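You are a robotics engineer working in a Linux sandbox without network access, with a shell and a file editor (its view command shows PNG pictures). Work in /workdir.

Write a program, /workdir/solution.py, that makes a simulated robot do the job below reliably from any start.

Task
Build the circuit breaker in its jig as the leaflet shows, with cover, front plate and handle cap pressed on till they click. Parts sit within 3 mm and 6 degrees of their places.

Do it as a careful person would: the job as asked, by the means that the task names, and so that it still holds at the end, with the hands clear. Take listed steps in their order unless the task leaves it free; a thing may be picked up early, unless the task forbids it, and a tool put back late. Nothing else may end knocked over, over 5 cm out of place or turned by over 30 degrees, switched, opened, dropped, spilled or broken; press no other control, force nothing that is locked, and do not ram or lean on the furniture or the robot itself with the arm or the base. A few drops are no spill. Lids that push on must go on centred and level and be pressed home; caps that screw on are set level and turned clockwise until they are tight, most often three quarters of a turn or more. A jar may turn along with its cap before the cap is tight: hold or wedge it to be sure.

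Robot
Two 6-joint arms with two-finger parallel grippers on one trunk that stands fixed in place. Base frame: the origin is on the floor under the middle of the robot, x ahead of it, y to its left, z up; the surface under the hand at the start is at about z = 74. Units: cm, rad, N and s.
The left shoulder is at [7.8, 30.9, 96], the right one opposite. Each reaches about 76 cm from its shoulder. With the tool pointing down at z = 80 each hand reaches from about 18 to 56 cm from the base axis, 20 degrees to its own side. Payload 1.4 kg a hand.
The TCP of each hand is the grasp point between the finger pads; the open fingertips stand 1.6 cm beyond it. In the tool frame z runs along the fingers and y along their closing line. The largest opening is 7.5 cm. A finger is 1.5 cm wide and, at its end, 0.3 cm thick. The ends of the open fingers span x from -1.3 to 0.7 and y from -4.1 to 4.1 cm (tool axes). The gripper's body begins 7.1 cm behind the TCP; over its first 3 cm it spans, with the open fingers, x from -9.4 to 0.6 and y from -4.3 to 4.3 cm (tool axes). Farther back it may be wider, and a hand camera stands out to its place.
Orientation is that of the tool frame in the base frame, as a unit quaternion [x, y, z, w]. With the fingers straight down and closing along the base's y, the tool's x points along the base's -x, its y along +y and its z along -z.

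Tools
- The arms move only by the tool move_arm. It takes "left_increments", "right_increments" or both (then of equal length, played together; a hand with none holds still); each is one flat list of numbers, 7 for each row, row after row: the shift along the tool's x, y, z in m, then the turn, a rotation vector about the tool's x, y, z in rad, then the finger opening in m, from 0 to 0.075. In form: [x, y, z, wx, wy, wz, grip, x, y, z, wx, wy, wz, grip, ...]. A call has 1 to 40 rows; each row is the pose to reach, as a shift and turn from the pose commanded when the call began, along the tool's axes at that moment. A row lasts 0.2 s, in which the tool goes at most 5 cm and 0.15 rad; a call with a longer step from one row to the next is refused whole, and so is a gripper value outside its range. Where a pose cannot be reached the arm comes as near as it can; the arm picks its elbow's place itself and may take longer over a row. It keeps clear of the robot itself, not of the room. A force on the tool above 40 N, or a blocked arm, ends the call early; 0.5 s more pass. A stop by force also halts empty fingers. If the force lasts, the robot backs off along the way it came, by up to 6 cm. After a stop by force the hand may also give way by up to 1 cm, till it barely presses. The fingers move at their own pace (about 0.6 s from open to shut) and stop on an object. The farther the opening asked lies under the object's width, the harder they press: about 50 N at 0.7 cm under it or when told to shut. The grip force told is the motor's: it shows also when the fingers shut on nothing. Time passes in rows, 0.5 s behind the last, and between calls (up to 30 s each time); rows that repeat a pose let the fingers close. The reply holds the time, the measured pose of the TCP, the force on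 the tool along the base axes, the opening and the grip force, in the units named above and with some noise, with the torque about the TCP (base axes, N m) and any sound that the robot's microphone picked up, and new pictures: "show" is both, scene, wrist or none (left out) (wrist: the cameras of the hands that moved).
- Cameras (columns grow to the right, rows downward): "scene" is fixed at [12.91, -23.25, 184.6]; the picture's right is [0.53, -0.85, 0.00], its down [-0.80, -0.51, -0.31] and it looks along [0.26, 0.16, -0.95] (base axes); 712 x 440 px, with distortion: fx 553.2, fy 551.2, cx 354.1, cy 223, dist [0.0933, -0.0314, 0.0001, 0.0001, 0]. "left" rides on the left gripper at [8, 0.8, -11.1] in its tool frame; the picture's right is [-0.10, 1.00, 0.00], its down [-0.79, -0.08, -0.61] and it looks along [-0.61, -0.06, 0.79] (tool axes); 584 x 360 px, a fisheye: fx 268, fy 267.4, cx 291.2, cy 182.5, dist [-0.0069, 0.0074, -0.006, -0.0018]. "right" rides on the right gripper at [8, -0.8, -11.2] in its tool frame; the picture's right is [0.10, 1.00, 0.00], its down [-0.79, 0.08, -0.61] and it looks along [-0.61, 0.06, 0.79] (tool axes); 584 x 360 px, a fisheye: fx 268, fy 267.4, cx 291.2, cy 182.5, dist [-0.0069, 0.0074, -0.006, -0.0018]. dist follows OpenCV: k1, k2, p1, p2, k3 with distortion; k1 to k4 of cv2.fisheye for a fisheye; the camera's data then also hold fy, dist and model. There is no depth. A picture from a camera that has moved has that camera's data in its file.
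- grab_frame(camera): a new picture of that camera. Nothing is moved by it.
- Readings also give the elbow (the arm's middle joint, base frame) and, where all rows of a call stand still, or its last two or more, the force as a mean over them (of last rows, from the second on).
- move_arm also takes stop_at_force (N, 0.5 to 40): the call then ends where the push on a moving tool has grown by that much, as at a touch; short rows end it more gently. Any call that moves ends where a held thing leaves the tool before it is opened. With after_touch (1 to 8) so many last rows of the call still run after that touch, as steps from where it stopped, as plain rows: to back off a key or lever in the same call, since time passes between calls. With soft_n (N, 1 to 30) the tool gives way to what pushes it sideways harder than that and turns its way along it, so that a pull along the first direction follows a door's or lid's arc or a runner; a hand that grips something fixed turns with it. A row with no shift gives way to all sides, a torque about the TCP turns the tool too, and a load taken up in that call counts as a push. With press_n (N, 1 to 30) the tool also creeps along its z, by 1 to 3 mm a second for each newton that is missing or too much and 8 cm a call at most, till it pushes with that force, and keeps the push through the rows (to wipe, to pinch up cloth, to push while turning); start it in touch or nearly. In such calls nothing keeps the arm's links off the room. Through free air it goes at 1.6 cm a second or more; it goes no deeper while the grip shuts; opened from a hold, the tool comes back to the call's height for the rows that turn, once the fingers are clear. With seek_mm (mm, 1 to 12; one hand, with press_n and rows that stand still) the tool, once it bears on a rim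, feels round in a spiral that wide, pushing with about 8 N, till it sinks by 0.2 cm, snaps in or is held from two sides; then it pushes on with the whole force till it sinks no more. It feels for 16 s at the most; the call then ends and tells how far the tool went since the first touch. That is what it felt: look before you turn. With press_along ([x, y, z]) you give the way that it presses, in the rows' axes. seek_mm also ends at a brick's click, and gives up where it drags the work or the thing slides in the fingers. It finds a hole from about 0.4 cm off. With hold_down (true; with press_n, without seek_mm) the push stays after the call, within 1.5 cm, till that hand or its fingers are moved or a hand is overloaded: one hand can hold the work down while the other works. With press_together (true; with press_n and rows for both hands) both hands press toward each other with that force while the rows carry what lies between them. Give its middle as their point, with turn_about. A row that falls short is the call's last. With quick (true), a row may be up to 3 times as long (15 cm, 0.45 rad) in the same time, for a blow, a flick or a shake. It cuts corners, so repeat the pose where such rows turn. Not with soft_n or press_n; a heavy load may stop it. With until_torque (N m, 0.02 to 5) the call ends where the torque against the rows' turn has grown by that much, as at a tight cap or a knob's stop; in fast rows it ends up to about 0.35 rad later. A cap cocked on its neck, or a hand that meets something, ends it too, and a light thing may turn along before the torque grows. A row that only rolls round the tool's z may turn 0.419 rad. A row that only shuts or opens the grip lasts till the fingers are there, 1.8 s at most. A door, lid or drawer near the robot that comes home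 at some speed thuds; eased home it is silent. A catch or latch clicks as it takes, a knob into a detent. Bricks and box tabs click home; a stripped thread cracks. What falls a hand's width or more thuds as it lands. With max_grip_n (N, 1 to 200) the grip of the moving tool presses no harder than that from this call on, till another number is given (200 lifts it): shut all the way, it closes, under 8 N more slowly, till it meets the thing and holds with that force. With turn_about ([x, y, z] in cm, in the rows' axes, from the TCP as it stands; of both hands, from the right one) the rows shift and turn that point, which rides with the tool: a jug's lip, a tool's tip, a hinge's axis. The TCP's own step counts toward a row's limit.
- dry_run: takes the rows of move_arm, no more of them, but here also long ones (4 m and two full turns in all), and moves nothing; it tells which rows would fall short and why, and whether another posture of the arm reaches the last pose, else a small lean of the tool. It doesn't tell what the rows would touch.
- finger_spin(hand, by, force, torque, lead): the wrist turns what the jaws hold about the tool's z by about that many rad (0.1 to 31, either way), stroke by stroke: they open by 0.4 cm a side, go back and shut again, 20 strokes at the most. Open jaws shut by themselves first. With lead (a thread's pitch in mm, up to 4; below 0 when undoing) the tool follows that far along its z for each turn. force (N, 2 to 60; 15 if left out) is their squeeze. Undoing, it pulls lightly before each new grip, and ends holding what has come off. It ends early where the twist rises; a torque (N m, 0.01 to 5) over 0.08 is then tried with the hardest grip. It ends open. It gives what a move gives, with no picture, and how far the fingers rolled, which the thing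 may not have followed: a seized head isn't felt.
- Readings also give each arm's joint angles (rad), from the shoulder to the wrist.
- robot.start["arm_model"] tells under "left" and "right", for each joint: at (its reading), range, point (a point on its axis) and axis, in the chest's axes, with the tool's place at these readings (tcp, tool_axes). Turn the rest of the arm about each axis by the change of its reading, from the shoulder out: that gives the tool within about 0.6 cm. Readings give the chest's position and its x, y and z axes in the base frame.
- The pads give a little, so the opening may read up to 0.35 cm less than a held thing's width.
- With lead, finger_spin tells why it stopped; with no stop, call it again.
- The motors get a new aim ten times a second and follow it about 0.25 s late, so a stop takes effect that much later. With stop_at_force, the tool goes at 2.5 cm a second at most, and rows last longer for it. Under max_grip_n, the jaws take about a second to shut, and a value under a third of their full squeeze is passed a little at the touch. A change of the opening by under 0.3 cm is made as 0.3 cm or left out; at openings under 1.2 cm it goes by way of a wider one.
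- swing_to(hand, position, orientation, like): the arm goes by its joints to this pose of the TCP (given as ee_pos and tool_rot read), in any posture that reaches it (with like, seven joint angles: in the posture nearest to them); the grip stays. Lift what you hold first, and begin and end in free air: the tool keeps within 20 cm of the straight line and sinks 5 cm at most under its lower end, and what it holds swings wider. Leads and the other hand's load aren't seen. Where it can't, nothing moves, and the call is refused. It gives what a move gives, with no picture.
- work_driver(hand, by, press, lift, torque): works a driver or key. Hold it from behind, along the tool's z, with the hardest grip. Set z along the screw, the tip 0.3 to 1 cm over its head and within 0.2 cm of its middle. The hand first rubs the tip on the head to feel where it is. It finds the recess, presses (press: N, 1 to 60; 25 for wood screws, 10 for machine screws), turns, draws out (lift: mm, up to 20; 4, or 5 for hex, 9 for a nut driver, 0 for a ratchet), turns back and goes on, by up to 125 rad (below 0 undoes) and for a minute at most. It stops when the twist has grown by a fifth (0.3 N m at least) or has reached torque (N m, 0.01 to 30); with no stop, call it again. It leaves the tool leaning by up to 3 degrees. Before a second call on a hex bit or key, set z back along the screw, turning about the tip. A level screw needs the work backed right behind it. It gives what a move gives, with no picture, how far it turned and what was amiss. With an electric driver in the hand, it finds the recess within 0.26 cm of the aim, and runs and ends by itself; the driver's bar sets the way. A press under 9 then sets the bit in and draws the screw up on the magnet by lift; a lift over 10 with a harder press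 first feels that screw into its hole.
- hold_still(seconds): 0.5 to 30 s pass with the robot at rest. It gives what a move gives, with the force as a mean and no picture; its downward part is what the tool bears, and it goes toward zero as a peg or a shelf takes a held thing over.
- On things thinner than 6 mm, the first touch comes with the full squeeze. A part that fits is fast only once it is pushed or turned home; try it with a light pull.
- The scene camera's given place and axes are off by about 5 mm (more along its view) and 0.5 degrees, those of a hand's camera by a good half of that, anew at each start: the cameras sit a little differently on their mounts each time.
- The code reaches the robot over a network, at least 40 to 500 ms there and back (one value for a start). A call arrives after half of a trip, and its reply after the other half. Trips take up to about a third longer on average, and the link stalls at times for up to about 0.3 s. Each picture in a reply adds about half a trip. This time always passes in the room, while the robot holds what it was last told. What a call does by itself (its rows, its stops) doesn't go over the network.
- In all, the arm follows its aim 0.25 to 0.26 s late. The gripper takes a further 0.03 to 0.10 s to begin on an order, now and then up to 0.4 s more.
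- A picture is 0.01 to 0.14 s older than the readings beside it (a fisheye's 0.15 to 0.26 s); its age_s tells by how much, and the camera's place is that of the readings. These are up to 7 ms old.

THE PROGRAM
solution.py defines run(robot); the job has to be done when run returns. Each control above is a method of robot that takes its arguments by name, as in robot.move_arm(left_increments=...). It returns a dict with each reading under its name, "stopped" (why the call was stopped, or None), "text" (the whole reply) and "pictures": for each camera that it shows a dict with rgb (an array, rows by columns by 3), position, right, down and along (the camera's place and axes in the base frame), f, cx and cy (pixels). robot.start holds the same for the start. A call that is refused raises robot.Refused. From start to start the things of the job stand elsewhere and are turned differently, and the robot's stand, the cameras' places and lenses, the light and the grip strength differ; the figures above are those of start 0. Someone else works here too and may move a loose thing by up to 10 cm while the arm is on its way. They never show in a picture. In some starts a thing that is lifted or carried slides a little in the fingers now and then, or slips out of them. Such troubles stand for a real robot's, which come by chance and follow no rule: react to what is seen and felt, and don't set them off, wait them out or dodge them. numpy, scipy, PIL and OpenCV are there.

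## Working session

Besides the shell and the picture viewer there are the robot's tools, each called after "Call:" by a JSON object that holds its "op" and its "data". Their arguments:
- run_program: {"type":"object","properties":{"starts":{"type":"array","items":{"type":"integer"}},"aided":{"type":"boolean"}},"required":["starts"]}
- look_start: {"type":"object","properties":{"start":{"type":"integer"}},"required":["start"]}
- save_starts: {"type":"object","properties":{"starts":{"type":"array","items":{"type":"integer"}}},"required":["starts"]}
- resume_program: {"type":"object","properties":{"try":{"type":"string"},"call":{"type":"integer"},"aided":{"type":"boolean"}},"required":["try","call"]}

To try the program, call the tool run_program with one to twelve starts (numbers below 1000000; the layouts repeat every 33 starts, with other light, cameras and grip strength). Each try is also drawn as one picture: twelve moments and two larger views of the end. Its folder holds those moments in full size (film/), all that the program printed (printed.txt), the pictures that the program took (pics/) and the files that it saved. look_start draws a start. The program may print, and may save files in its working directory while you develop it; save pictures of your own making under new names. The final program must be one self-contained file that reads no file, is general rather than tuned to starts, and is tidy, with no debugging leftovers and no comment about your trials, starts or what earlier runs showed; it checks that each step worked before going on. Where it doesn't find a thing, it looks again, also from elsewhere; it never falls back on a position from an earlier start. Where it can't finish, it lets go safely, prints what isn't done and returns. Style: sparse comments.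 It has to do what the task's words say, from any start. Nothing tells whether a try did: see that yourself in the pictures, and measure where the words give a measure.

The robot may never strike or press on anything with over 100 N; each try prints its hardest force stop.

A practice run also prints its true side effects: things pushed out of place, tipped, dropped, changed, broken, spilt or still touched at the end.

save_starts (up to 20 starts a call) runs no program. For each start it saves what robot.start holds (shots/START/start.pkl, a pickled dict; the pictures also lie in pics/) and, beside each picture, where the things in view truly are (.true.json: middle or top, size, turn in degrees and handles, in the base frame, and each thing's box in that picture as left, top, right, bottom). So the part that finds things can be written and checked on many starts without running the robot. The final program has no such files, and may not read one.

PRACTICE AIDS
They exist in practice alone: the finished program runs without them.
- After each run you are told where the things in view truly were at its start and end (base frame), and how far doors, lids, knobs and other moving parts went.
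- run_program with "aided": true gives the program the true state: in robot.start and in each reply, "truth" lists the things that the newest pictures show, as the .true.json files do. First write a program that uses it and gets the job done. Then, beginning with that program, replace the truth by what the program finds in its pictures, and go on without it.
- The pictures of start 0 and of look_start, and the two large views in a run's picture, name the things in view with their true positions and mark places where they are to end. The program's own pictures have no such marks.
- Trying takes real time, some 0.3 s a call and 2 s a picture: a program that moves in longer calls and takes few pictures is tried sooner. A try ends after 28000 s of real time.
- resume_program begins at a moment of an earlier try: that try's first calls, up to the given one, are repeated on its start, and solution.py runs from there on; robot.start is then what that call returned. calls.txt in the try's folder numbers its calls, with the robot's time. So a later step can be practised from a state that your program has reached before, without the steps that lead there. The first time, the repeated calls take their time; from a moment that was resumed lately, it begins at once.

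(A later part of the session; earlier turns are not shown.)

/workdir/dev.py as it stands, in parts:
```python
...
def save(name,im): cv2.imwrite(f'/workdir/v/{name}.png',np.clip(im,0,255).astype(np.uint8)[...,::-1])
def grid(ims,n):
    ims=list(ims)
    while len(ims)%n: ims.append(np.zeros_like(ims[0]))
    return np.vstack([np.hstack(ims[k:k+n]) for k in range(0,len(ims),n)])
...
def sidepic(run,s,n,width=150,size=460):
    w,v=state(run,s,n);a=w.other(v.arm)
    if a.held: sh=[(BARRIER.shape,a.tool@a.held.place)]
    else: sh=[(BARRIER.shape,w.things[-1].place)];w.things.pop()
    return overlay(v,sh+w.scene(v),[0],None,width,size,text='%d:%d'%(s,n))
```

```bash
cd /workdir && cat src/g_relief.py src/h_world.py; cat dev.py devlog.py
```

```text
# ---------------------------------------------------------------- free room

def lattice(x0, x1, y0, y1, z0, z1, step):
    ticks = [np.linspace(a, b, int((b - a) / step + 0.9) + 1) for a, b in ((x0, x1), (y0, y1), (z0, z1))]
    points = np.array(list(itertools.product(*ticks)))
    return points[((points == (x0, y0, z0)) | (points == (x1, y1, z1))).any(1)]


FINGER_POINTS = np.array([(x, y, z) for z in np.r_[1.63:0:-0.2, -0.1:-1.5:-0.3, -2:-6.2:-0.7] for near, far, inner, outer in [finger_at(z)]
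                          for x in np.linspace(far - 0.2, near, int((near - far) / 0.3) + 2) for y in (inner, outer)])
HAND_POINTS = np.vstack([lattice(-9.4, 0.8, -4.6, 4.6, -10, -7, 1.6), lattice(6.3, 9.7, -2.4, 2.4, -13.5, -10, 1.6),
                         lattice(0.8, 6.3, -1, 1, -12, -10.5, 1.6), lattice(-8.5, 0, -4.5, 4.5, -26, -12, 2.5)])
BEAM = box('black', 0, 16.3, -43, 43, 0, 87)[1]


def finger_points(opening):
    half = FINGER_POINTS + np.multiply.outer(opening, EY / 2)[..., None, :]
    return np.concatenate([half, half * (1, -1, 1)], -2)


class Relief:
    """The height of whatever stands over each spot of the table, each thing widened by its margin."""

    CELL, CORNER, SIZE = 0.1, np.array([0.0, -90.0]), (1100, 1800)

    def __init__(self, things):
        self.fine = np.full(self.SIZE, TABLE, np.float32)
        solids = [(BEAM, 0)] + [(apply(place, v), margin) for shape, place, margin in things for v in shape.solids]
        for v, margin in sorted(solids, key=lambda s: s[0][:, 2].max()):
            hull = cv2.convexHull(((v[:, :2] - self.CORNER)[:, ::-1] * 16 / self.CELL).astype(np.int32))
            cv2.fillConvexPoly(self.fine, hull, float(v[:, 2].max()), shift=4)
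            if margin >= self.CELL:
                cv2.polylines(self.fine, [hull], True, float(v[:, 2].max()), int(2 * margin / self.CELL), shift=4)
        self.wide = cv2.dilate(self.fine, np.ones((21, 21), np.uint8))

    def over(self, points, heights):
        cells = np.rint((points[..., :2] - self.CORNER) / self.CELL).astype(int)
        row, column = np.clip(cells[..., 0], 0, self.SIZE[0] - 1), np.clip(cells[..., 1], 0, self.SIZE[1] - 1)
        return (points[..., 2] - heights[row, column]).min(-1)

    def gap(self, tools, opening):
        """How far the hand could sink from each of these poses."""
        return np.minimum(self.over(apply(tools, finger_points(opening)), self.fine),
                          self.over(apply(tools, HAND_POINTS), self.wide) - 0.6)

    def air(self, arm, tools):
        """The same, with a wide berth and with what the hand holds."""
        points = [HAND_POINTS, finger_points(max(arm.opening, arm.grip))[::5]]
        if arm.held:
            points.append(apply(arm.held.place, arm.held.kind.shape.marks[::4]))
        return self.over(apply(tools, np.vstack(points)), self.wide)

    def headroom(self, arm, tool):
        """How far over a pose a stroke has to begin."""
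        return max(0.5 - self.air(arm, np.array([tool, arm.true(arm.aim(tool) - RUN_UP * (1, 0, 0, 0, 1, 1))])).min(), 1.5)


def route(arm, goal, relief):
    """A path of joint readings to a pose: up, across and down; drawn in on the way where need be."""
    start, chain = arm.tool, arm.chain
    for least, drawn_in, rise in itertools.product((-0.1, -9), (False, True), (0, 1.5, 3, 5, 7, 10, 13, 17)):
        level = max(start[2, 3], goal[2, 3]) + rise
        for low in (True, False):
            tops = [shifted(t, EZ * (rise if low else level - t[2, 3])) for t in (start, goal)]
            stops = [arm.aim(t) for t in tops]
            if drawn_in:
                stops[1:1] = [chain.inverse(shifted(turn(EZ, np.degrees(q[0])) @ shifted(DOWN, (28, 0, 0)),
                                                    (*chain.base[:2], 100))) for q in stops]
            across = np.vstack([np.linspace(a, b, int(np.abs(a - b).max() * 40) + 2) for a, b in zip(stops, stops[1:])])
            if chain.room(across).min() > least and relief.air(arm, arm.true(chain.within(across))).min() > 1.5:
                return chain.within(np.vstack([arm.line(start, tops[0]), across, arm.line(tops[1], goal)]))
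    raise Trouble('no free way for the %s hand' % arm.side)


# ---------------------------------------------------------------- what stands where

ERRORS = np.r_[[0.05] * 6, [0.02] * 4, [1] * 3, [0.01] * 3, [0.04] * 3, [0.003] * 3]
STANDING = (0.3, 0.3, 0.12, 0.006, 0.006, 0.08)


@functools.lru_cache(40)
def hand(opening, paint='finger'):
    return Shape(finger_solids(opening, paint) + PALM)


class Thing:
    """A thing on the table, or one whose place is given in a host (the jig or the rack); sure: of its way round."""

    def __init__(self, kind, local, host=None, sure=False):
        self.kind, self.local, self.host, self.sure = kind, local, host, sure or kind.twins is None

    @property
    def place(self):
        return self.host.place @ self.local if self.host else self.local

    @property
    def middle(self):
        return apply(self.place, self.kind.shape.centre)


class Sighting:
    """A thing's place as one picture gives it, with the weight that this has for the calibration."""

    def __init__(self, view, thing, fit):
        self.arm, self.q, self.thing, self.back = view.arm, view.q, thing, inv(fit.place) @ view.place
        blur = np.linalg.inv(fit.info + np.diag([1, 1, 1, 25, 25, 25]))
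        self.pull = blur @ fit.pull
        tool = adjoint(inv(fit.place) @ view.tool) * np.r_[[0.05] * 3, [0.002] * 3]
        size = thing.kind.shape.radius
        depth = np.r_[self.back[:3, 3] * 0.03 / size, 0, 0, 0]
        own = np.diag(np.r_[[0.02] * 3, [0.03 / size] * 3] ** 2)
        self.white = np.linalg.cholesky(np.linalg.inv(blur + tool @ tool.T + np.outer(depth, depth) + own)).T


def nudged(places, step):
    moved = shifted(places, (step[0], step[1], 0))
    moved[..., :3, :3] = rot(EZ * step[2]) @ places[..., :3, :3]
    return moved


class World:
    """The things on the table and the errors of the arms, both worked out from the hands' pictures."""

    def __init__(self, robot):
        self.arms = [Arm(robot, 'left'), Arm(robot, 'right')]
        self.things, self.sightings, self.doubts, self.inland = [], [], [], None

    def all(self, kind):
        return [t for t in self.things if t.kind is kind]

    @property
    def jig(self):
        return self.all(JIG)[0]

    def other(self, arm):
        return self.arms[arm is self.arms[0]]

    def nearest_arms(self, point):
        return sorted(self.arms, key=lambda arm: norm(point - arm.chain.base))

    def loose(self):
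        return [t for t in self.things if t.kind in ORDER and not t.host]

    def occupant(self, kind, seat):
        middle = apply(self.jig.place @ seat, kind.shape.centre)
        return next((t for t in self.all(kind) if t.host is self.jig and norm(t.middle - middle) < 1), None)

    def scene(self, view, skip=()):
        shapes = [(t.kind.shape, t.place) for t in self.things if t not in skip]
        shapes += [(t.kind.shape, view.tool @ t.place) for t in [view.held] if t and t not in skip]
        return shapes + view.beside + [(hand(round(view.opening, 1)), view.tool)]

    def relief(self, skip=()):
        return Relief([(STAND if t.kind is LEAFLET else t.kind.shape, t.place, 0.1 if t.kind is JIG or t.host else 0.3)
                       for t in self.things if t not in skip])

    def fit(self, view, thing, spread=STANDING, reaches=(4, 3, 2, 2), guess=None):
        shapes = [(thing.kind.shape, thing.place)] + self.scene(view, [thing])
        return Fit(view, shapes, 0, spread, reaches, guess=guess)

    def move(self, thing, place):
        """Gives a thing a new place; its sightings so far keep the old one."""
        old = Thing(thing.kind, thing.place)
        for sighting in self.sightings:
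            if sighting.thing is thing:
                sighting.thing = old
        thing.local = inv(thing.host.place) @ place if thing.host else place

    def solve(self, rounds=2):
        things = list({id(s.thing): s.thing for s in self.sightings}.values())
        size = 44 + 3 * len(things)
        stiff = np.r_[1 / ERRORS ** 2, 1 / ERRORS ** 2, np.full(size - 44, 0.01)]
        for _ in range(rounds):
            a, b = np.diag(stiff), -stiff * np.r_[self.arms[0].errors, self.arms[1].errors, np.zeros(size - 44)]
            for first, arm in zip((0, 22), self.arms):
                mine = [s for s in self.sightings if s.arm is arm]
                if not mine:
                    continue
                q, back, pull, white, places = map(np.array, zip(*[(s.q, s.back, s.pull, s.white, s.thing.place) for s in mine]))
                loads, columns = arm.chain.loads(q), 44 + 3 * np.array([things.index(s.thing) for s in mine])

                def misses(errors, at):
                    eyes = arm.true(q, errors, loads) @ twist(errors[16:]) @ arm.mount
                    return np.einsum('nij,nj->ni', white, untwist(back @ inv(eyes) @ at) - pull)

                miss, slope = misses(arm.errors, places), np.zeros((len(mine), 6, size))
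                for i, step in enumerate(np.eye(22) * 1e-5):
                    slope[:, :, first + i] = (misses(arm.errors + step, places) - miss) * 1e5
                for i, step in enumerate(np.eye(3) * 1e-5):
                    slope[np.arange(len(mine)), :, columns + i] = (misses(arm.errors, nudged(places, step)) - miss) * 1e5
                weight = (1 + (miss ** 2).sum(1) / 12) ** -0.5
                slope, miss = (slope * weight[:, None, None]).reshape(-1, size), (miss * weight[:, None]).ravel()
                a, b = a + slope.T @ slope, b - slope.T @ miss
            step = np.linalg.solve(a, b)
            for first, arm in zip((0, 22), self.arms):
                arm.errors = arm.errors + step[first:first + 22]
            for thing, move in zip(things, step[44:].reshape(-1, 3)):
                thing.local = nudged(thing.local, move)

    # ------------------------------------------------------------ moving about

    def travel(self, arm, goal, grip=None, speed=4.0):
        self.park(self.other(arm))
        self.drive(arm, goal, grip, speed)

    def drive(self, arm, goal, grip=None, speed=4.0):
        for _ in range(3):
            arm.follow(route(arm, goal, self.relief()), speed, grip)
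            if norm(arm.tool[:3, 3] - goal[:3, 3]) < 2:
                return
        raise Trouble('the %s hand does not get where it should' % arm.side, goal[:3, 3])

    def park(self, arm):
        outward = 60 * np.sign(arm.chain.base[1])
        if abs(np.degrees(arm.q[0]) - outward) > 10:
            self.drive(arm, shifted(turn(EZ, outward) @ shifted(DOWN, (30, 0, 0)), (*arm.chain.base[:2], 98)))

    def viewpoint(self, arm, target, far, roll=0, lean=0, bearing=0):
        """A pose from which the hand's camera has a clear sight of the target."""
        relief, (x, y, _) = self.relief(), target - arm.chain.base
        for back, more in itertools.product((0, 5, 10), (0, 10, -10, 20, -20, 30, 40)):
            t = turn(EZ, np.degrees(np.arctan2(y, x)) + bearing) @ turn(EY, -lean - more) @ DOWN @ turn(EZ, roll)
            t = shifted(t, target - apply(t, arm.mount[:3, 3] + (far + back) * np.array([-0.31, 0, 0.95])))
            if arm.room(t) > 0.1 and relief.air(arm, t) > 2.5:
                return t

    def look(self, arm, target, far, roll=0, lean=0, bearing=0):
        goal = self.viewpoint(arm, np.array(target, float), far, roll, lean, bearing)
        if goal is None:
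            return []
        self.travel(arm, goal)
        return [arm.picture()]
import pickle,sys,os,glob,json,time
for f in sorted(glob.glob('/workdir/src/*.py')): exec(compile(open(f).read(),f,'exec'))
exec(compile(open('/workdir/devlog.py').read(),'devlog.py','exec'));LOUD=True
np.set_printoptions(precision=2,suppress=True,linewidth=170)
def load(run): return pickle.load(open(glob.glob(f'/workdir/runs/{run:03d}_*/log.pkl')[0],'rb'))
def pic(l): return list(l['pictures'].values())[0]
def start(i): return pickle.load(open(f'/workdir/shots/{i}/start.pkl','rb'))
def save(name,im): cv2.imwrite(f'/workdir/v/{name}.png',np.clip(im,0,255).astype(np.uint8)[...,::-1])
def grid(ims,n):
    ims=list(ims)
    while len(ims)%n: ims.append(np.zeros_like(ims[0]))
    return np.vstack([np.hstack(ims[k:k+n]) for k in range(0,len(ims),n)])
def overlay(view,things,ks=None,c=None,w=160,size=460,gamma=.75,text='',reach=2):
    ks=range(len(things)) if ks is None else ks
    if c is None: c=view.pixels(apply(things[ks[0]][1],things[ks[0]][0].centre))[0]
    s=size/w;o=np.array(c)-w/2
    M=np.array([[s,0,-o[0]*s],[0,s,-o[1]*s]])
    im=cv2.warpAffine(view.rgb,M,(size,size),flags=cv2.INTER_CUBIC)
    im=np.ascontiguousarray((np.clip(im/255,0,1)**gamma*255).astype(np.uint8))
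    for k in ks:
        if not len(things[k][0].marks): continue
        ol=Outline(view,things,k);off,wt,_=ol.measure(things[k][1],reach)
        uv=(view.pixels(apply(things[k][1],ol.marks))-o)*s
        for u,f,ww in zip(uv,off,wt):
            cv2.circle(im,(int(u[0]*16),int(u[1]*16)),16,(255,0,255) if ww==0 or abs(f)>1 else (0,255,255),-1,cv2.LINE_AA,4)
    cv2.putText(im,str(text),(3,14),0,.5,(255,255,0),1)
    return im
def plot(series,w=320,h=240,title='',line=True):
    im=np.full((h,w,3),255,np.uint8);X=np.concatenate([np.asarray(s[0],float) for s in series]);Y=np.concatenate([np.asarray(s[1],float) for s in series])
    x0,x1,y0,y1=X.min(),X.max()+1e-9,Y.min(),Y.max()+1e-9
    f=lambda x,y:(int(35+(x-x0)/(x1-x0)*(w-45)),int(h-20-(y-y0)/(y1-y0)*(h-40)))
    if y0<0<y1: cv2.line(im,f(x0,0),f(x1,0),(190,190,190))
    if x0<0<x1: cv2.line(im,f(0,y0),f(0,y1),(190,190,190))
    for (x,y),c in zip(series,[(0,0,220),(220,0,0),(0,150,0),(200,120,0),(150,0,150),(0,0,0)]*5):
        p=[f(a,b) for a,b in zip(x,y)]
        for a,b in zip(p,p[1:]):
            if line: cv2.line(im,a,b,tuple((k+400)//3 for k in c),1,cv2.LINE_AA)
        for a in p: cv2.circle(im,a,2,c,-1)
    for t,p in ((f'{y1:.3g}',(0,22)),(f'{y0:.3g}',(0,h-20)),(f'{x0:.3g}',(30,h-4)),(f'{x1:.3g}',(w-40,h-4)),(title,(60,12))): cv2.putText(im,t,p,0,.4,(0,0,0))
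    return im
def runlog(run,s=None): return pickle.load(open(glob.glob(f'/workdir/runs/{run:03d}_start{s if s is not None else "*"}/log.pkl')[0],'rb'))
class Replay:
    class Refused(Exception): pass
    def __init__(s,d): s.start=d['start'];s.log=d['log'];s.n=0
    def __getattr__(s,name):
        def call(**kw):
            if s.n>=len(s.log): raise SystemExit('log ends')
            n,k,r=s.log[s.n];s.n+=1
            assert n==name,(s.n,n,name)
            return r
        return call
def truth(s):
    T={}
    for c in ('scene','left','right'):
        j=json.load(open(f'/workdir/shots/{s%33}/pics/000_{c}.true.json'));j=j if isinstance(j,list) else j.get('things',j)
        for t in j: T[(t['name'],tuple(t['centre']))]=t
    return list(T.values())
def surveyed(f,fn=None):
    d=pickle.load(open(f+'/log.pkl','rb'));G=[r for n,k,r in d['log'] if n=='grab_frame']
    class R:
        start=d['start']
        def grab_frame(s,camera): return G.pop(0)
    w=World(R());w.look=lambda arm,*a:[arm.picture()] if G and arm.side in G[0]['pictures'] else []
    return w,(fn or survey)(w)
class Resume(Replay):
    def __init__(s,d,n): Replay.__init__(s,d);s.n=n
def at(run,s,n):
    """world as of the last mark at or before call n, with a replaying robot"""
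    d=runlog(run,s);m=max(k for k in d['marks'] if k<=n);r=Resume(d,m);w=thaw(World(r),d['marks'][m][1]);return w,r,d['marks'][m][0]

@functools.lru_cache(4)
def cached(run,s): return runlog(run,s)
def state(run,s,n):
    """world after call n was worked on, and the last picture up to then"""
    d=cached(run,s);w=thaw(World(Resume(d,0)),pickle.loads(d['states'][min(n,max(d['states']))]))
    m=max(i for i in range(n) if d['log'][i][0]=='grab_frame');v=thaw(World(Resume(d,m)),pickle.loads(d['states'][m]))
    side=d['log'][m][1]['camera'];view=[a for a in v.arms if a.side==side][0].picture()
    arm=[a for a in w.arms if a.side==side][0];view.arm=arm;view.held=arm.held if view.held else None;o=w.other(arm);view.beside=[(hand(round(o.opening,1)),o.tool)]
    return w,view
def drawn(w,view,things,c=None,width=200,size=460,text=''):
    sh=w.scene(view,things);mine=[(t.kind.shape,view.tool@shifted(t.local,-t.bias) if isinstance(t,Held) else t.place) for t in things]
    return overlay(view,mine+sh,range(len(things)),c,width,size,text=text)
def commands(run,s):
    """per move: (n, side, joint commands of the rows, q before, q after, force)"""
    d=cached(run,s);st=d['start'];out=[];C={h:Chain(st,h) for h in('left','right')}
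    rd=lambda r,h:pose(r[h+'_ee_pos'],Rotation.from_quat(r[h+'_tool_rot']).as_matrix())
    T={h:rd(st,h) for h in C};Q={h:C[h].inverse(T[h]) for h in C}
    for n,(name,kw,r) in enumerate(d['log']):
        if name!='move_arm': continue
        h='left' if 'left_increments' in kw else 'right';R=np.reshape(kw[h+'_increments'],(-1,7))
        P=np.array([T[h]]+[T[h]@pose(x[:3]*100,rot(x[3:6])) for x in R]);q=C[h].inverse(rd(r,h))
        out.append((n+1,h,C[h].inverse(P),Q[h],q,np.array(r[h+'_wrist_force'])));Q[h]=q
        T[h]=rd(r,h) if r['stopped'] or 'out of reach' in r['text'] else P[-1]
    return out
import re
def pecks(run,s):
    """(n, kind, seat, off(6), z commanded, force, last of its round)"""
    out=[];L=open('/workdir/runs/%03d_start%d/say.txt'%(run,s)).read().split('\n');K={k.name:k for k in ORDER}
    for i,l in enumerate(L):
        m=re.match(r'\d+ ([a-z ]+) \[([^\]]*)\] \w+ \[',l)
        if m and m[1] in K: kind=K[m[1]];p=np.array(m[2].split(),float);seat=min(kind.seats,key=lambda t:norm(t[:3,3]-p))
        if ' peck ' in l:
            v=[np.array(x.split(),float) for x in re.findall(r'\[([^\]]*)\]',l)]
            out.append((int(l.split()[0]),kind,seat,np.r_[v[1],np.radians(v[2])],float(re.search(r'\] (-?[\d.]+) \[',l)[1]),v[3],' peck ' not in L[i+1]))
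    return out
def world_at(run,s,n):
    d=cached(run,s);w=thaw(World(Resume(d,0)),pickle.loads(d['states'][min(n,max(d['states']))]))
    if w.inland is None and w.all(JIG): w.inland=np.maximum(GROUND[...,0]-w.jig.middle[0]+20,0)
    return w
def sidepic(run,s,n,width=150,size=460):
    w,v=state(run,s,n);a=w.other(v.arm)
    if a.held: sh=[(BARRIER.shape,a.tool@a.held.place)]
    else: sh=[(BARRIER.shape,w.things[-1].place)];w.things.pop()
    return overlay(v,sh+w.scene(v),[0],None,width,size,text='%d:%d'%(s,n))


import pickle, time, traceback, sys, os
np.set_printoptions(precision=2,suppress=True,linewidth=170)
LINES=[];WORLDS=[]
_init=World.__init__
def _new(w,r): _init(w,r);WORLDS.append(w)
World.__init__=_new
def say(*a):
    LINES.append('%d '%(len(TAP.log) if 'TAP' in globals() else 0)+' '.join(map(str,a)))
    if a[0] in('TROUBLE','   DOES NOT SIT') and not globals().get('LOUD'): print(LINES[-1])
    if globals().get('LOUD'): print(LINES[-1])
def describe(w,p):
    g=p.grasp;a=p.thing.place@g;b=(w.all(JIG)[0].place@p.goal if p.drop is not None else p.goal)@g
    return '%s %s %s%s%.0f/%.0f%s=%.1f'%(p.thing.kind.name[:4],p.thing.middle[:2].round(),p.arm.side[0].upper(),'xy'[int(abs(g[1,1])>.5)],tilt(a@DOWN),tilt(b@DOWN),'>%s'%p.goal[:2,3].round() if p.drop is None else 'd%.1f'%p.drop if p.drop>0 else '',p.cost)+(' then '+describe(w,p.onward) if p.onward else '')
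class Tap:
    def __init__(s, robot): s.r=robot;s.start=robot.start;s.Refused=robot.Refused;s.log=[];s.extra={};s.marks={};s.states={}
    def __getattr__(s, name):
        def call(**kw):
            if WORLDS: s.states[len(s.log)]=pickle.dumps(freeze(WORLDS[-1],True))
            r=getattr(s.r,name)(**kw);s.log.append((name,kw,dict(r)));return r
        return call
    def dump(s):
        pickle.dump(dict(start=dict(s.start),log=s.log,extra=s.extra,marks=s.marks,states=s.states),open('log.pkl','wb'));open('say.txt','w').write('\n'.join(LINES)+'\n')
def freeze(w,light=False):
    things=list({id(t):t for t in w.things+[s.thing for s in w.sightings]+[t.host for t in w.things if t.host]}.values())
    ix=lambda t:[id(x) for x in things].index(id(t))
    return dict(things=[(t.kind.name,t.local.copy(),ix(t.host) if t.host else None,t in w.things,{k:v for k,v in vars(t).items() if k not in('kind','local','host')}) for t in things],
        arms=[{k:(v if k!='held' or not v else (v.kind.name,{k:x for k,x in vars(v).items() if k not in('kind','look','mask')})) for k,v in vars(a).items() if k not in('robot','chain')} for a in w.arms],
        sightings=[(w.arms.index(s.arm),ix(s.thing),{k:v for k,v in vars(s).items() if k not in('arm','thing')}) for s in w.sightings if not light],
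        more={k:v for k,v in vars(w).items() if k not in('arms','things','sightings')})
def thaw(w,d):
    K={k.name:k for k in globals().values() if isinstance(k,Kind) and k is not FULL_RACK}
    T=[Thing(K[n],l) for n,l,*_ in d['things']]
    for t,(_,_,h,_,m) in zip(T,d['things']): t.host=None if h is None else T[h];vars(t).update(m)
    w.things=[t for t,x in zip(T,d['things']) if x[3]];w.sightings=[]
    for a,v in zip(w.arms,d['arms']):
        vars(a).update(v)
        if 'command' not in v: a.command=a.chain.forward(a.q+a.lag)
        if a.held: n,m=a.held;a.held=Held.__new__(Held);vars(a.held).update(m);a.held.kind=K[n]
    for a,t,v in d['sightings']:
        s=Sighting.__new__(Sighting);vars(s).update(v);s.arm,s.thing=w.arms[a],T[t];w.sightings.append(s)
    vars(w).update(d['more']);return w
def mark(w,tag):
    say('MARK',*tag)
    if 'TAP' in globals(): TAP.marks[len(TAP.log)]=(tag,pickle.loads(pickle.dumps(freeze(w))))
if 'run' in globals():
  _run=run
  def run(robot):
    global TAP
    TAP=Tap(robot);t0=time.time();c0=time.process_time()
    if robot.start.get('time_s',9)>1:
        f,n=open('/workdir/resume.txt').read().split();n=int(n)
        d=pickle.load(open('/workdir/runs/%s/log.pkl'%f,'rb'));print('resumed',f,n)
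        TAP.start=d['start'];TAP.log=d['log'][:n];TAP.marks={k:v for k,v in d['marks'].items() if k<=n};TAP.states={k:v for k,v in d.get('states',{}).items() if k<=n}
        globals()['take_stock']=lambda w:thaw(w,d['marks'][n][1])
    try: _run(TAP)
    except Exception: traceback.print_exc(limit=-3,file=sys.stdout)
    print('calls',len(TAP.log),'pictures',sum(n=='grab_frame' for n,_,_ in TAP.log),'real',round(time.time()-t0),'cpu',round(time.process_time()-c0))
    TAP.dump()
```

```bash
cd /workdir && cat src/j_plan.py
```

```text
# ---------------------------------------------------------------- planning a move

PAD = np.array([(x, 0, z) for z in np.arange(1.58, -0.8, -0.1) for x in np.arange(0.55, finger_at(z)[1], -0.1)])
LEANS = [*range(-180, 180, 10), -45, -35, 35, 45]
SPREADS = (0.3, 0.9, 1.5, 2.2)
BENCH = pose((50, 0, TABLE + 20))
DICE = np.random.default_rng(0)


class Grasps:
    """The ways to hold a kind of part: the tool's poses in the part's frame, before and after the fingers shut.

    Askew they reach farther: as they shut they turn the part into line, or tilt a barrier in its slot.
    """

    def __init__(self, kind, askew=0):
        found, self.kind = [], kind
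        for n, (axes, reluctance, *bounds) in enumerate(kind.holds):
            lo, hi = np.reshape(bounds, (3, 2)).T
            for axis, lean, flip in itertools.product(map('xy'.index, axes), LEANS, (0, 180)):
                tool = turn(EZ, 90 * (1 - axis)) @ turn(EY, lean) @ DOWN @ turn(EZ, flip)
                ticks = [np.linspace(a, b, 2 * int((b - a) / 1.2) + 3) for a, b in zip(lo, hi)]
                ticks[axis], ticks[2] = [(lo[axis] + hi[axis]) / 2], np.arange(hi[2] - 0.1, lo[2], -0.2)
                tips = np.array(list(itertools.product(*ticks)))
                tools = shifted(np.tile(tool, (len(tips), 1, 1)), tips - 1.63 * tool[:3, 2])
                pads = apply(tools, PAD)
                on = ((pads > lo) & (pads < hi)).all(2)
                area = on.sum(1) * 0.01 + 1e-9
                middle = (pads * on[..., None]).sum(1) * 0.01 / area[:, None]
                cost = reluctance + 1.2 / area + 0.3 * np.linalg.norm((middle - kind.balance)[:, :2], axis=1)
                width, across = (hi - lo)[[axis, 1 - axis]]
                span = width + min(across, 3) * abs(np.sin(np.radians(askew)))
                for i in np.flatnonzero((area > 0.7) & (on[:, -len(PAD) // 8:].mean(1) < 0.2)):
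                    about, pivot = (EX, pose(EZ * 0.75)) if kind is BARRIER else (EZ, pose(middle[i]))
                    slanted = pivot @ turn(about, askew) @ inv(pivot) @ tools[i]
                    found.append((slanted, tools[i], width, span, cost[i] + abs(askew) / 10, hash((n, axis, lean, flip))))
        self.poses, self.shut, self.width, self.span, self.cost, self.family = map(np.array, zip(*found))

    @functools.lru_cache(None)
    def lying(self, rest):
        """How much wider than the part the fingers may open round it as it lies (0: they don't fit), and the gap under them."""
        place = BENCH @ self.kind.rests[rest]
        relief, tools, (spread, gap) = Relief([(self.kind.shape, place, 0)]), place @ self.poses, np.zeros((2, len(self.cost)))
        i = np.flatnonzero((tools[:, 2, 2] < -0.3) & (np.abs(tools[:, 2, 1]) < 0.2))
        gap[i] = relief.gap(tools[i], np.minimum(self.span[i] + SPREADS[0] + 0.2, OPEN))
        i = np.flatnonzero(gap > 0.2)
        for more in SPREADS[1:]:
            i = i[relief.gap(tools[i], np.minimum(self.span[i] + more + 0.2, OPEN)) > 0.2]
            spread[i] = more
        return spread, gap

    def usable(self, rest):
        return self.lying(rest)[0] > 0

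    def fitting(self, place, relief, i):
        """For the grasps i of a part that lies there: the cost of how tight it is, and the opening to come with."""
        tools, (own, gap) = place @ self.poses[i], self.lying(rest_of(self.kind, place))
        spread, left = np.zeros(len(i)), np.flatnonzero(own[i] > 0)
        for more in SPREADS:
            left = left[(own[i[left]] >= more) & (relief.gap(tools[left], np.minimum(self.span[i[left]] + more, OPEN)) > 0.2)]
            spread[left] = more
        cost = np.where(spread > 0.5, 0.5 / np.maximum(spread, 0.5) ** 2, np.inf) + 2 * np.maximum(0.6 - gap[i], 0)
        return cost, np.minimum(self.span[i] + spread, OPEN)

    def leaders(self, cost, each=1):
        """The cheapest grasps of each family."""
        order = np.argsort(cost)[:np.isfinite(cost).sum()]
        return np.array([i for f in np.unique(self.family[order]) for i in order[self.family[order] == f][:each]], int)


class Pinches(Grasps):
    """The ways to take up a barrier that lies flat: by its edges, with the fingertips on the table."""

    def __init__(self):
        ways = itertools.product((0.7, 1.3), (-90, 90), (0, 15, -15, 30, -30), (0, 180))
        self.poses = np.array([pose(EZ * z) @ turn(EX, side + lean) @ turn(EZ, 90) @ DOWN @ turn(EZ, flip) @ pose(EZ * -1.5)
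                               for z, side, lean, flip in ways])
        self.kind, self.shut, self.family, self.cost = BARRIER, self.poses, np.arange(len(self.poses)), np.zeros(len(self.poses))
        self.width = self.span = self.cost + 2 * BARRIER.shape.hi[0]

    def lying(self, rest):
        return 1.5 * ((BARRIER.rests[rest] @ self.poses)[:, 2, 2] < -0.5), np.ones(len(self.poses))

    def fitting(self, place, relief, i):
        return super().fitting(shifted(place, EZ * 0.6), relief, i)


grasps_of, PINCHES = functools.lru_cache(None)(Grasps), Pinches()


def lies_flat(thing):
    return thing.kind is BARRIER and tilt(thing.place) > 45


def rest_of(kind, place):
    return int(np.argmax([rest[2, :3] @ place[2, :3] for rest in kind.rests]))


def strain(arm, tools, rise, fussy=1.0):
    """What it costs to work at these poses and up to that far over them. A stretched arm is unsteady."""
    low, high, lean = arm.aim(tools), arm.aim(shifted(tools, EZ * rise)), tilt(tools @ DOWN)
    room = np.minimum(arm.chain.room(low), arm.chain.room(high))
    awkward = (lean / 45) ** 2 + (lean / 60) ** 6 + 8 * np.maximum(0.8 - np.minimum(low, high)[..., 2], 0) ** 2
    return np.where(room > 0.03, fussy * awkward + 0.03 / np.maximum(room, 0.03), np.inf)


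class Plan:
    """One move of a part with one hand: to its seat (goal in the jig, with a drop), to the table or to the other hand (onward)."""

    def __init__(self, cost, thing, arm=None, grasps=None, i=0, opening=0, goal=None, drop=None, onward=None):
        self.cost, self.thing, self.arm, self.opening = cost, thing, arm, opening
        self.goal, self.drop, self.onward = goal, drop, onward
        if grasps:
            self.grasp, self.shut, self.width, self.span = grasps.poses[i], grasps.shut[i], grasps.width[i], grasps.span[i]
            self.grasps, self.family = grasps, grasps.family[i]

    def shun(self):
        self.grasps.cost[self.grasps.family == self.family] += 0.6


def cheapest(plans):
    return min(plans, key=lambda plan: plan.cost)


def seatings(world, kind, seat):
    """For each arm and each way round: (arm, goal, cost of each grasp, how far each must let the part drop)."""
    grasps, relief, found = grasps_of(kind, 0), world.relief(), []
    for goal, arm in itertools.product(seat @ np.array(kind.turns), world.arms):
        tools = world.jig.place @ goal @ grasps.poses
        cost, drop = np.full((2, len(tools)), np.inf)
        i = np.flatnonzero(grasps.usable(0))
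        cost[i] = grasps.cost[i] + strain(arm, tools[i], kind.gates[0, 0] + 3, 2)
        i = i[np.isfinite(cost[i])]
        drop[i] = np.maximum(0.15 - relief.gap(tools[i], grasps.width[i] + 0.5), 0)
        i = i[drop[i] <= kind.drop]
        worst = np.minimum(*[relief.gap(tools[i] @ pose(EX * s), grasps.width[i] + 0.5) for s in (-0.25, 0.25)])
        cost[i] += 2 * np.clip(0.4 - worst - kind.drop, 0, 0.6)
        found.append((arm, goal, np.where(drop <= kind.drop, cost + drop, np.inf), drop))
    return found


def takings(world, thing, grasps, relief):
    """The cost of each grasp for each arm where the thing lies, and the openings."""
    i = np.flatnonzero(grasps.usable(rest_of(thing.kind, thing.place)))
    cost, opening = np.full((2, len(grasps.cost)), np.inf), np.zeros(len(grasps.cost))
    cost[:, i] = [strain(arm, thing.place @ grasps.poses[i], 2.5) for arm in world.arms]
    i = np.flatnonzero(np.isfinite(cost).any(0))
    tight, opening[i] = grasps.fitting(thing.place, relief, i)
    cost[:, i] += tight
    return dict(zip(world.arms, cost)), opening


def direct(world, thing, seated, askew=0):
    grasps, plans = grasps_of(thing.kind, askew), []
    taken, opening = takings(world, thing, grasps, world.relief([thing]))
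    for arm, goal, cost, drop in seated:
        i = np.argmin(cost + taken[arm])
        plans.append(Plan(cost[i] + taken[arm][i] + abs(askew) / 5, thing, arm, grasps, i, opening[i], goal, drop[i]))
    return cheapest(plans)


def free_spots(world, kind, relief):
    bare = relief.over(GROUND[..., None, :], relief.fine) >= 0
    clear = np.minimum(cv2.distanceTransform(bare.astype(np.uint8), cv2.DIST_L2, 3) * CELL, world.inland - 1)
    x, y, _ = np.moveaxis(GROUND, -1, 0)
    merit = np.minimum(clear - norm(np.ptp(kind.shape.points, axis=0)[:2]) / 2, 4) - np.hypot(x - 40, y / 2) / 50
    merit[(x < 25) | (x > 58) | (np.abs(y) > 45)], spots = -9, []
    while len(spots) < 16 and merit.max() > 0.6:
        spots.append(GROUND.reshape(-1, 3)[merit.argmax()])
        merit[np.linalg.norm(GROUND - spots[-1], axis=2) < 8] = -9
    return spots


def relay(world, thing, seated=(), rest=0, askew=0, skip=()):
    """The best move to a free spot on the table; with seated, the first of the two that bring the part to its seat."""
    kind, relief = thing.kind, world.relief([thing, *skip])
    grasps, lying = PINCHES if lies_flat(thing) else grasps_of(kind, askew), kind.rests[rest]
    taken, opening = takings(world, thing, grasps, relief)
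    over = np.cross(lying[:3, :3] @ thing.place[2, :3], EZ)  # a part that is turned over is left to fall the last bit
    tipped = pose(r=rot(over * 0.25)) @ lying
    tipped = shifted(tipped, -EZ * apply(tipped, kind.shape.points)[:, 2].min())
    spots = np.array([shifted(turn(EZ, a), spot) @ pose(-apply(lying, kind.shape.centre) * (1, 1, 0))
                      for spot in free_spots(world, kind, relief) for a in range(0, 360, 15)]).reshape(-1, 4, 4)

    def legs(ways, options, posture, each):
        found = [(arm, ways.leaders(np.where(ways.usable(rest), cost, np.inf), each), cost) for arm, cost in options]
        return [(arm, ways, posture, i, cost[i] + strain(arm, spots[:, None] @ posture @ ways.shut[i], 2.5))
                for arm, i, cost in found if len(i)]

    def checked(found, k):
        results = []
        for arm, ways, posture, i, cost in found:
            few = np.argsort(cost[k])[:8]
            total = cost[k, few] + ways.fitting(spots[k] @ posture, relief, i[few])[0]
            results.append((total.min(), arm, i[few[total.argmin()]]))
        return min(results, key=lambda r: r[0])

    best = Plan(np.inf, thing)
    first = len(spots) and legs(grasps, [(arm, cost + grasps.cost) for arm, cost in taken.items()], tipped, 2)
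    second = first and legs(grasps_of(kind, 0), [(arm, cost) for arm, _, cost, _ in seated], lying, 1)
    if not first or seated and not second:
        return best
    far = np.linalg.norm(spots[:, :3, 3] - thing.place[:3, 3], axis=1)
    extra = 1 + (far / 100 if seated else DICE.random(len(spots)) + 9 * (far < 8))
    bound = extra + 0.5 * np.min([leg[-1].min(1) for leg in first], 0) + np.min([leg[-1].min(1) for leg in second] or [0], 0)
    for k in np.argsort(bound)[:60]:
        if bound[k] < best.cost:
            cost, arm, i = checked(first, k)
            total = extra[k] + 0.5 * cost + (checked(second, k)[0] if seated else 0)
            if total < best.cost:
                best = Plan(total, thing, arm, grasps, i, opening[i], spots[k] @ tipped)
    return best


def detour(world, thing, seated):
    """A move to a spot from where the part can be brought to its seat in two more; else one that rights it a little."""
    kind, best = thing.kind, Plan(np.inf, thing)
    rests = [k for k in np.argsort([-rest[2, 2] for rest in kind.rests]) if kind.rests[k][2, 2] > thing.place[2, 2] - 0.1]
    for rest in rests:
        for _ in range(6):
            plan = relay(world, thing, rest=rest)
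            if np.isinf(plan.cost):
                break
            plan.cost += min(relay(world, Thing(kind, plan.goal), seated, skip=[thing]).cost, 20)
            best = cheapest([best, plan])
            if best.cost < 6:
                return best
    return best


def extent(tools, opening, way):
    """How far along that way the hand takes up room at each of these poses."""
    own = way @ tools[:, :3, :3]
    return tools[:, :3, 3] @ way + np.maximum((own @ HAND_POINTS.T).max(1) + 1.2, (own @ finger_points(opening).T).max(1) + 0.5)


def passing(world, thing, askew, taker, goal, cost, drop):
    """The best move of a barrier to the other hand, with a plane between the two hands."""
    giver, relief, best, flat = world.other(taker), world.relief([thing]), Plan(np.inf, thing), lies_flat(thing)
    first, second = PINCHES if flat else grasps_of(BARRIER, askew), grasps_of(BARRIER, 0)
    taken, opening = takings(world, thing, first, relief)
    i, j = np.flatnonzero(np.isfinite(taken[giver])), np.flatnonzero(np.isfinite(cost))
    meetings = list(itertools.product((30, 38, 46), (-7, 0, 7), range(-90, 91, 30) if flat else (-25, 0, 25)))
    for bearing in range(0, 360, 90) if len(i) and len(j) else ():
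        ways = [(turn(EZ, bearing) @ turn(EY, -rise))[:3, 0] for rise in (0, 8, 16, 30, 40, 45)]
        ends = np.array([extent(first.shut[i], opening[i].max(), way) for way in ways]) - 0.8 * flat
        begins = np.array([-extent(second.poses[j], 2.5, -way) for way in ways])
        borders = np.arange(-2, 7, 0.2)[:, None, None]
        for x, y, yaw in meetings if (ends.min(1) < begins.max(1)).any() else ():
            place = pose((x, y, TABLE + 13)) @ turn(EZ, yaw - bearing - 90 * np.sign(giver.chain.base[1]))
            offered = place @ first.shut[i]
            giving = (first.cost + taken[giver])[i] + strain(giver, offered, 1, 0.2)
            giving[relief.over(apply(offered, HAND_POINTS[::3]), relief.wide) < 2] = np.inf
            giving = np.where(ends < borders, giving, np.inf).reshape(-1, len(i))
            taking = np.where(begins > borders, cost[j] + strain(taker, place @ second.poses[j], 6, 0.3), np.inf).reshape(-1, len(j))
            totals = 2 + abs(yaw) / 100 + giving.min(1) + taking.min(1)
            k = totals.argmin()
            if totals[k] < best.cost:
                a, b = i[giving[k].argmin()], j[taking[k].argmin()]
                onward = Plan(0, thing, taker, second, b, 2.5, goal, drop[b])
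                best = Plan(totals[k], thing, giver, first, a, opening[a], place, onward=onward)
    return best


def by_stages(world, things, seated, best):
    """Tries the ways over other spots on the table, and moving a neighbour away, while the best plan is poor."""
    for askew, enough in ((0, 3.2), (15, 7), (-15, 7), (30, 12), (-30, 12)):
        if best.cost > enough:
            best = cheapest([best] + [relay(world, thing, seated, 0, askew) for thing in things])
    for thing in things:
        if best.cost > 7:
            best = cheapest([best, detour(world, thing, seated)])
        others = [t for t in world.loose() if t is not thing and norm(t.middle - thing.middle) < 20]
        for other in sorted(others, key=lambda t: norm(t.middle - thing.middle)):
            if np.isinf(best.cost) and any(np.isfinite(relay(world, thing, seated, 0, a, [other]).cost) for a in (0, 15, -15)):
                best = relay(world, other, rest=rest_of(other.kind, other.place))
    return best


def by_hands(world, things, seated, best, seat):
    """A barrier does not stand on the table: it changes hands in the air, or comes over from the slot beside its seat."""
    for askew, enough in ((0, 7), (4, 13), (-4, 13), (7, 20), (-7, 20)):
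        if best.cost > enough:
            best = cheapest([best] + [direct(world, thing, seated, askew) for thing in things])
        if best.cost > enough:
            best = cheapest([best] + [passing(world, thing, askew, *seating) for thing in things for seating in seated])
    beside = world.occupant(BARRIER, shifted(seat, EY * POLE))
    if beside and np.isinf(best.cost):
        best = direct(world, beside, seated)
    for thing in filter(lies_flat, things):
        if np.isinf(best.cost):
            best = relay(world, thing, rest=rest_of(BARRIER, thing.place))
    return best


def plan_move(world, things, seat):
    """The next move that brings one of these parts nearer to the seat."""
    seated = seatings(world, things[0].kind, seat)
    if not np.isfinite([cost for _, _, cost, _ in seated]).any():
        raise Trouble('its place cannot be reached')
    best = cheapest(direct(world, thing, seated) for thing in things)
    best = by_hands(world, things, seated, best, seat) if things[0].kind is BARRIER else by_stages(world, things, seated, best)
    if np.isinf(best.cost):
        raise Trouble('it cannot be taken hold of where it lies', things[0].middle)
    return best
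```

```bash
cd /workdir && cat runs/018_start*/say.txt | grep -n -E "side|sits" | head -80; ls runs | tail -12
```

```text
15:57    side 0.58 0.58 86 [ 0.27 -0.   -0.02] [-0.    0.66  0.  ]
20:60    side 0.82 0.82 77 [-0.04 -0.   -0.02] [-0.   0.4  0. ]
30:68    sits 0.80 [-0.09 -0.    0.02] [-2.44  1.48  2.74] by size -0.05
55:101    side 0.64 0.44 52 [-0.09 -0.    0.41] [-0.    0.35 -0.  ]
61:107    sits 0.79 [-0.18  0.33  0.07] [-0.85  2.21  0.65] by size -0.12
63:110    sits 0.64 [-0.01  0.04  0.02] [ 0.48  1.94 -0.12] by size -0.05
75:123    side 0.57 0.57 57 [-0.19  0.   -0.12] [ 0.   0.4 -0. ]
80:126    side 0.62 0.62 56 [-0.03  0.    0.13] [ 0.   -0.39 -0.  ]
89:131    side 0.48 0.48 54 [-0.02  0.    0.  ] [-0.   -0.48  0.  ]
98:136    side 0.54 0.55 54 [-0.   -0.   -0.05] [-0.    1.34  0.  ]
107:141    side 0.63 0.63 55 [ 0.01 -0.    0.07] [-0.   -1.02 -0.  ]
116:146    side 0.55 0.55 54 [ 0.03  0.   -0.08] [-0.    0.53  0.  ]
125:151    side 0.52 0.52 54 [0.01 0.   0.04] [-0.   -0.53  0.  ]
134:156    side 0.48 0.48 51 [-0.03 -0.   -0.09] [-0.    2.68  0.  ]
143:161    side 0.59 0.59 54 [ 0.   -0.    0.08] [-0.   -1.27  0.  ]
154:169    side 0.51 0.51 57 [ 0.03 -0.   -0.07] [-0.   -1.09 -0.  ]
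159:172    side 0.57 0.57 55 [-0.06 -0.    0.11] [-0.    0.01  0.  ]
168:177    side 0.55 0.55 54 [ 0.03  0.   -0.08] [-0.    1.37  0.  ]
177:182    side 0.51 0.51 54 [0.01 0.   0.04] [-0.    0.76 -0.  ]
186:187    side 0.57 0.55 54 [-0.03  0.   -0.  ] [-0.    0.23  0.  ]
195:192    side 0.57 0.57 53 [ 0.01  0.   -0.01] [-0.  -0.5  0. ]
204:197    side 0.57 0.57 53 [0.01 0.   0.  ] [-0.   -0.28  0.  ]
213:202    side 0.58 0.58 51 [-0.06  0.    0.01] [-0. -0.  0.]
222:207    side 0.49 0.49 54 [ 0.05 -0.    0.01] [-0.   -1.62  0.  ]
233:215    side 0.55 0.55 54 [ 0.   -0.   -0.02] [-0.    0.28  0.  ]
238:218    side 0.55 0.55 54 [-0.01 -0.   -0.02] [-0.    0.87  0.  ]
247:223    side 0.46 0.46 52 [-0.02  0.    0.13] [ 0.   -0.16  0.  ]
256:228    side 0.57 0.55 53 [ 0.08  0.   -0.09] [-0.   -1.76 -0.  ]
265:233    side 0.48 0.48 53 [-0.01 -0.    0.01] [-0.    1.06  0.  ]
274:238    side 0.65 0.65 54 [-0.01  0.   -0.05] [-0.   -0.37 -0.  ]
283:243    side 0.50 0.50 54 [0.04 0.   0.01] [-0.   -0.57  0.  ]
292:248    side 0.64 0.64 54 [ 0.03 -0.    0.03] [-0.   -0.05 -0.  ]
301:253    side 0.67 0.67 54 [-0.02  0.   -0.04] [ 0.    0.26 -0.  ]
312:261    side 0.57 0.57 54 [ 0.06 -0.    0.04] [-0.   -0.92  0.  ]
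317:264    side 0.49 0.49 53 [-0.03  0.    0.07] [-0.  -0.3  0. ]
326:269    side 0.47 0.47 52 [ 0.   -0.   -0.03] [-0.    0.83  0.  ]
335:274    side 0.57 0.57 55 [ 0.08 -0.   -0.09] [-0.   -0.01 -0.  ]
344:279    side 0.61 0.61 55 [0.01 0.   0.07] [ 0.   -0.83 -0.  ]
353:284    side 0.58 0.58 55 [-0.02  0.    0.03] [ 0.    0.01 -0.  ]
362:289    side 0.60 0.60 55 [-0.    0.    0.03] [ 0.    0.13 -0.  ]
371:294    side 0.65 0.65 56 [ 0.   -0.   -0.01] [-0.   -0.67 -0.  ]
380:299    side 0.52 0.52 54 [ 0.04 -0.    0.04] [-0.   0.1  0. ]
391:307    side 0.49 0.49 55 [ 0.09 -0.   -0.31] [-0.   -0.28 -0.  ]
396:310    side 0.56 0.56 54 [-0.12  0.    0.19] [-0.    0.87 -0.  ]
405:315    side 0.46 0.35 53 [-0.05 -0.    0.02] [-0.    0.48  0.  ]
414:320    side 0.38 0.38 50 [-0. -0. -0.] [-0.  0.  0.]
423:325    side 0.45 0.42 53 [ 0.02  0.   -0.04] [-0.   -0.02  0.  ]
432:330    side 0.55 0.55 50 [0.   0.   0.01] [-0.    0.59 -0.  ]
441:335    side 0.57 0.57 53 [0.03 0.   0.01] [-0.   -1.04  0.  ]
450:340    side 0.54 0.54 51 [ 0.01 -0.    0.01] [-0.    1.23  0.  ]
459:345    side 0.57 0.58 54 [-0.04  0.    0.06] [-0.   -1.06  0.  ]
470:353    side 0.61 0.61 55 [ 0.1   0.   -0.07] [ 0.   -1.66 -0.  ]
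475:356    side 0.61 0.61 53 [-0.02  0.    0.  ] [-0.    0.79  0.  ]
484:361    side 0.66 0.66 53 [-0.01  0.    0.04] [-0.    0.25  0.  ]
493:366    side 0.59 0.59 53 [-0.01 -0.    0.03] [-0.   -0.15  0.  ]
502:371    side 0.57 0.57 53 [-0.01 -0.   -0.04] [-0.   -0.64 -0.  ]
511:376    side 0.64 0.64 53 [0.03 0.   0.04] [-0.    0.47 -0.  ]
520:381    side 0.56 0.56 55 [ 0.04 -0.    0.03] [-0.  -0.9 -0. ]
529:386    side 0.60 0.56 54 [-0.08 -0.   -0.09] [-0.    1.85  0.  ]
538:391    side 0.58 0.58 53 [-0.02 -0.   -0.02] [-0.    0.22  0.  ]
549:399    side 0.54 0.54 57 [ 0.04 -0.    0.03] [-0.   -0.75 -0.  ]
554:402    side 0.42 0.42 53 [-0. -0.  0.] [-0. -0.  0.]
563:407    side 0.48 0.48 53 [-0.04 -0.    0.09] [-0.   -0.02  0.  ]
572:412    side 0.55 0.56 53 [0.05 0.   0.  ] [-0.   0.6  0. ]
581:417    side 0.53 0.53 52 [-0.02  0.   -0.08] [-0.   -0.88  0.  ]
590:422    side 0.58 0.58 49 [0.02 0.   0.04] [-0.    0.83 -0.  ]
599:427    side 0.51 0.51 54 [ 0.02  0.   -0.02] [ 0.   -1.03  0.  ]
608:432    side 0.54 0.55 54 [-0.04  0.   -0.04] [-0.   -0.13  0.  ]
617:437    side 0.57 0.57 53 [-0.02 -0.   -0.  ] [-0.    1.14  0.  ]
643:59    side 0.48 0.29 46 [ 0.02  0.   -0.29] [ 0.   -0.13  0.  ]
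649:65    sits 0.46 [-0.04  0.46  0.03] [-0.16  1.79  0.56] by size -0.08
651:68    sits 0.46 [-0.04  0.03 -0.02] [0.31 2.31 0.38] by size -0.01
667:93    side 0.54 0.51 39 [ 0.18 -0.   -0.31] [0.   1.79 0.  ]
672:96    side 0.37 0.65 36 [ 1.87 -0.    2.58] [-0.    1.07  0.  ]
673:96 TROUBLE the phase barrier sits badly in the fingers
680:103    side 0.17 0.35 43 [ 0. -0.  0.] [ 0. -0. -0.]
681:103 TROUBLE the phase barrier sits badly in the fingers
687:109    side 0.32 0.52 47 [ 1.9   0.   -0.01] [-0.    0.78  0.  ]
688:109 TROUBLE the phase barrier sits badly in the fingers
695:116    side 0.40 0.60 48 [ 1.23 -0.   -0.35] [-0.   3.5  0. ]
016_start38
016_start40
016_start48
016_start59
017_start13
017_start2
017_start5
017_start9
018_start13
018_start2
018_start5
018_start9
```

```bash
cd /workdir && ./py <<'E'
L=[(13,57),(13,68),(13,101),(13,107),(13,123),(2,59),(2,93),(2,96),(9,59),(9,88),(9,144),(9,148)]
save('s1',grid([sidepic(18,s,n,size=400) for s,n in L],4))
E
```

```text
(no output)
```

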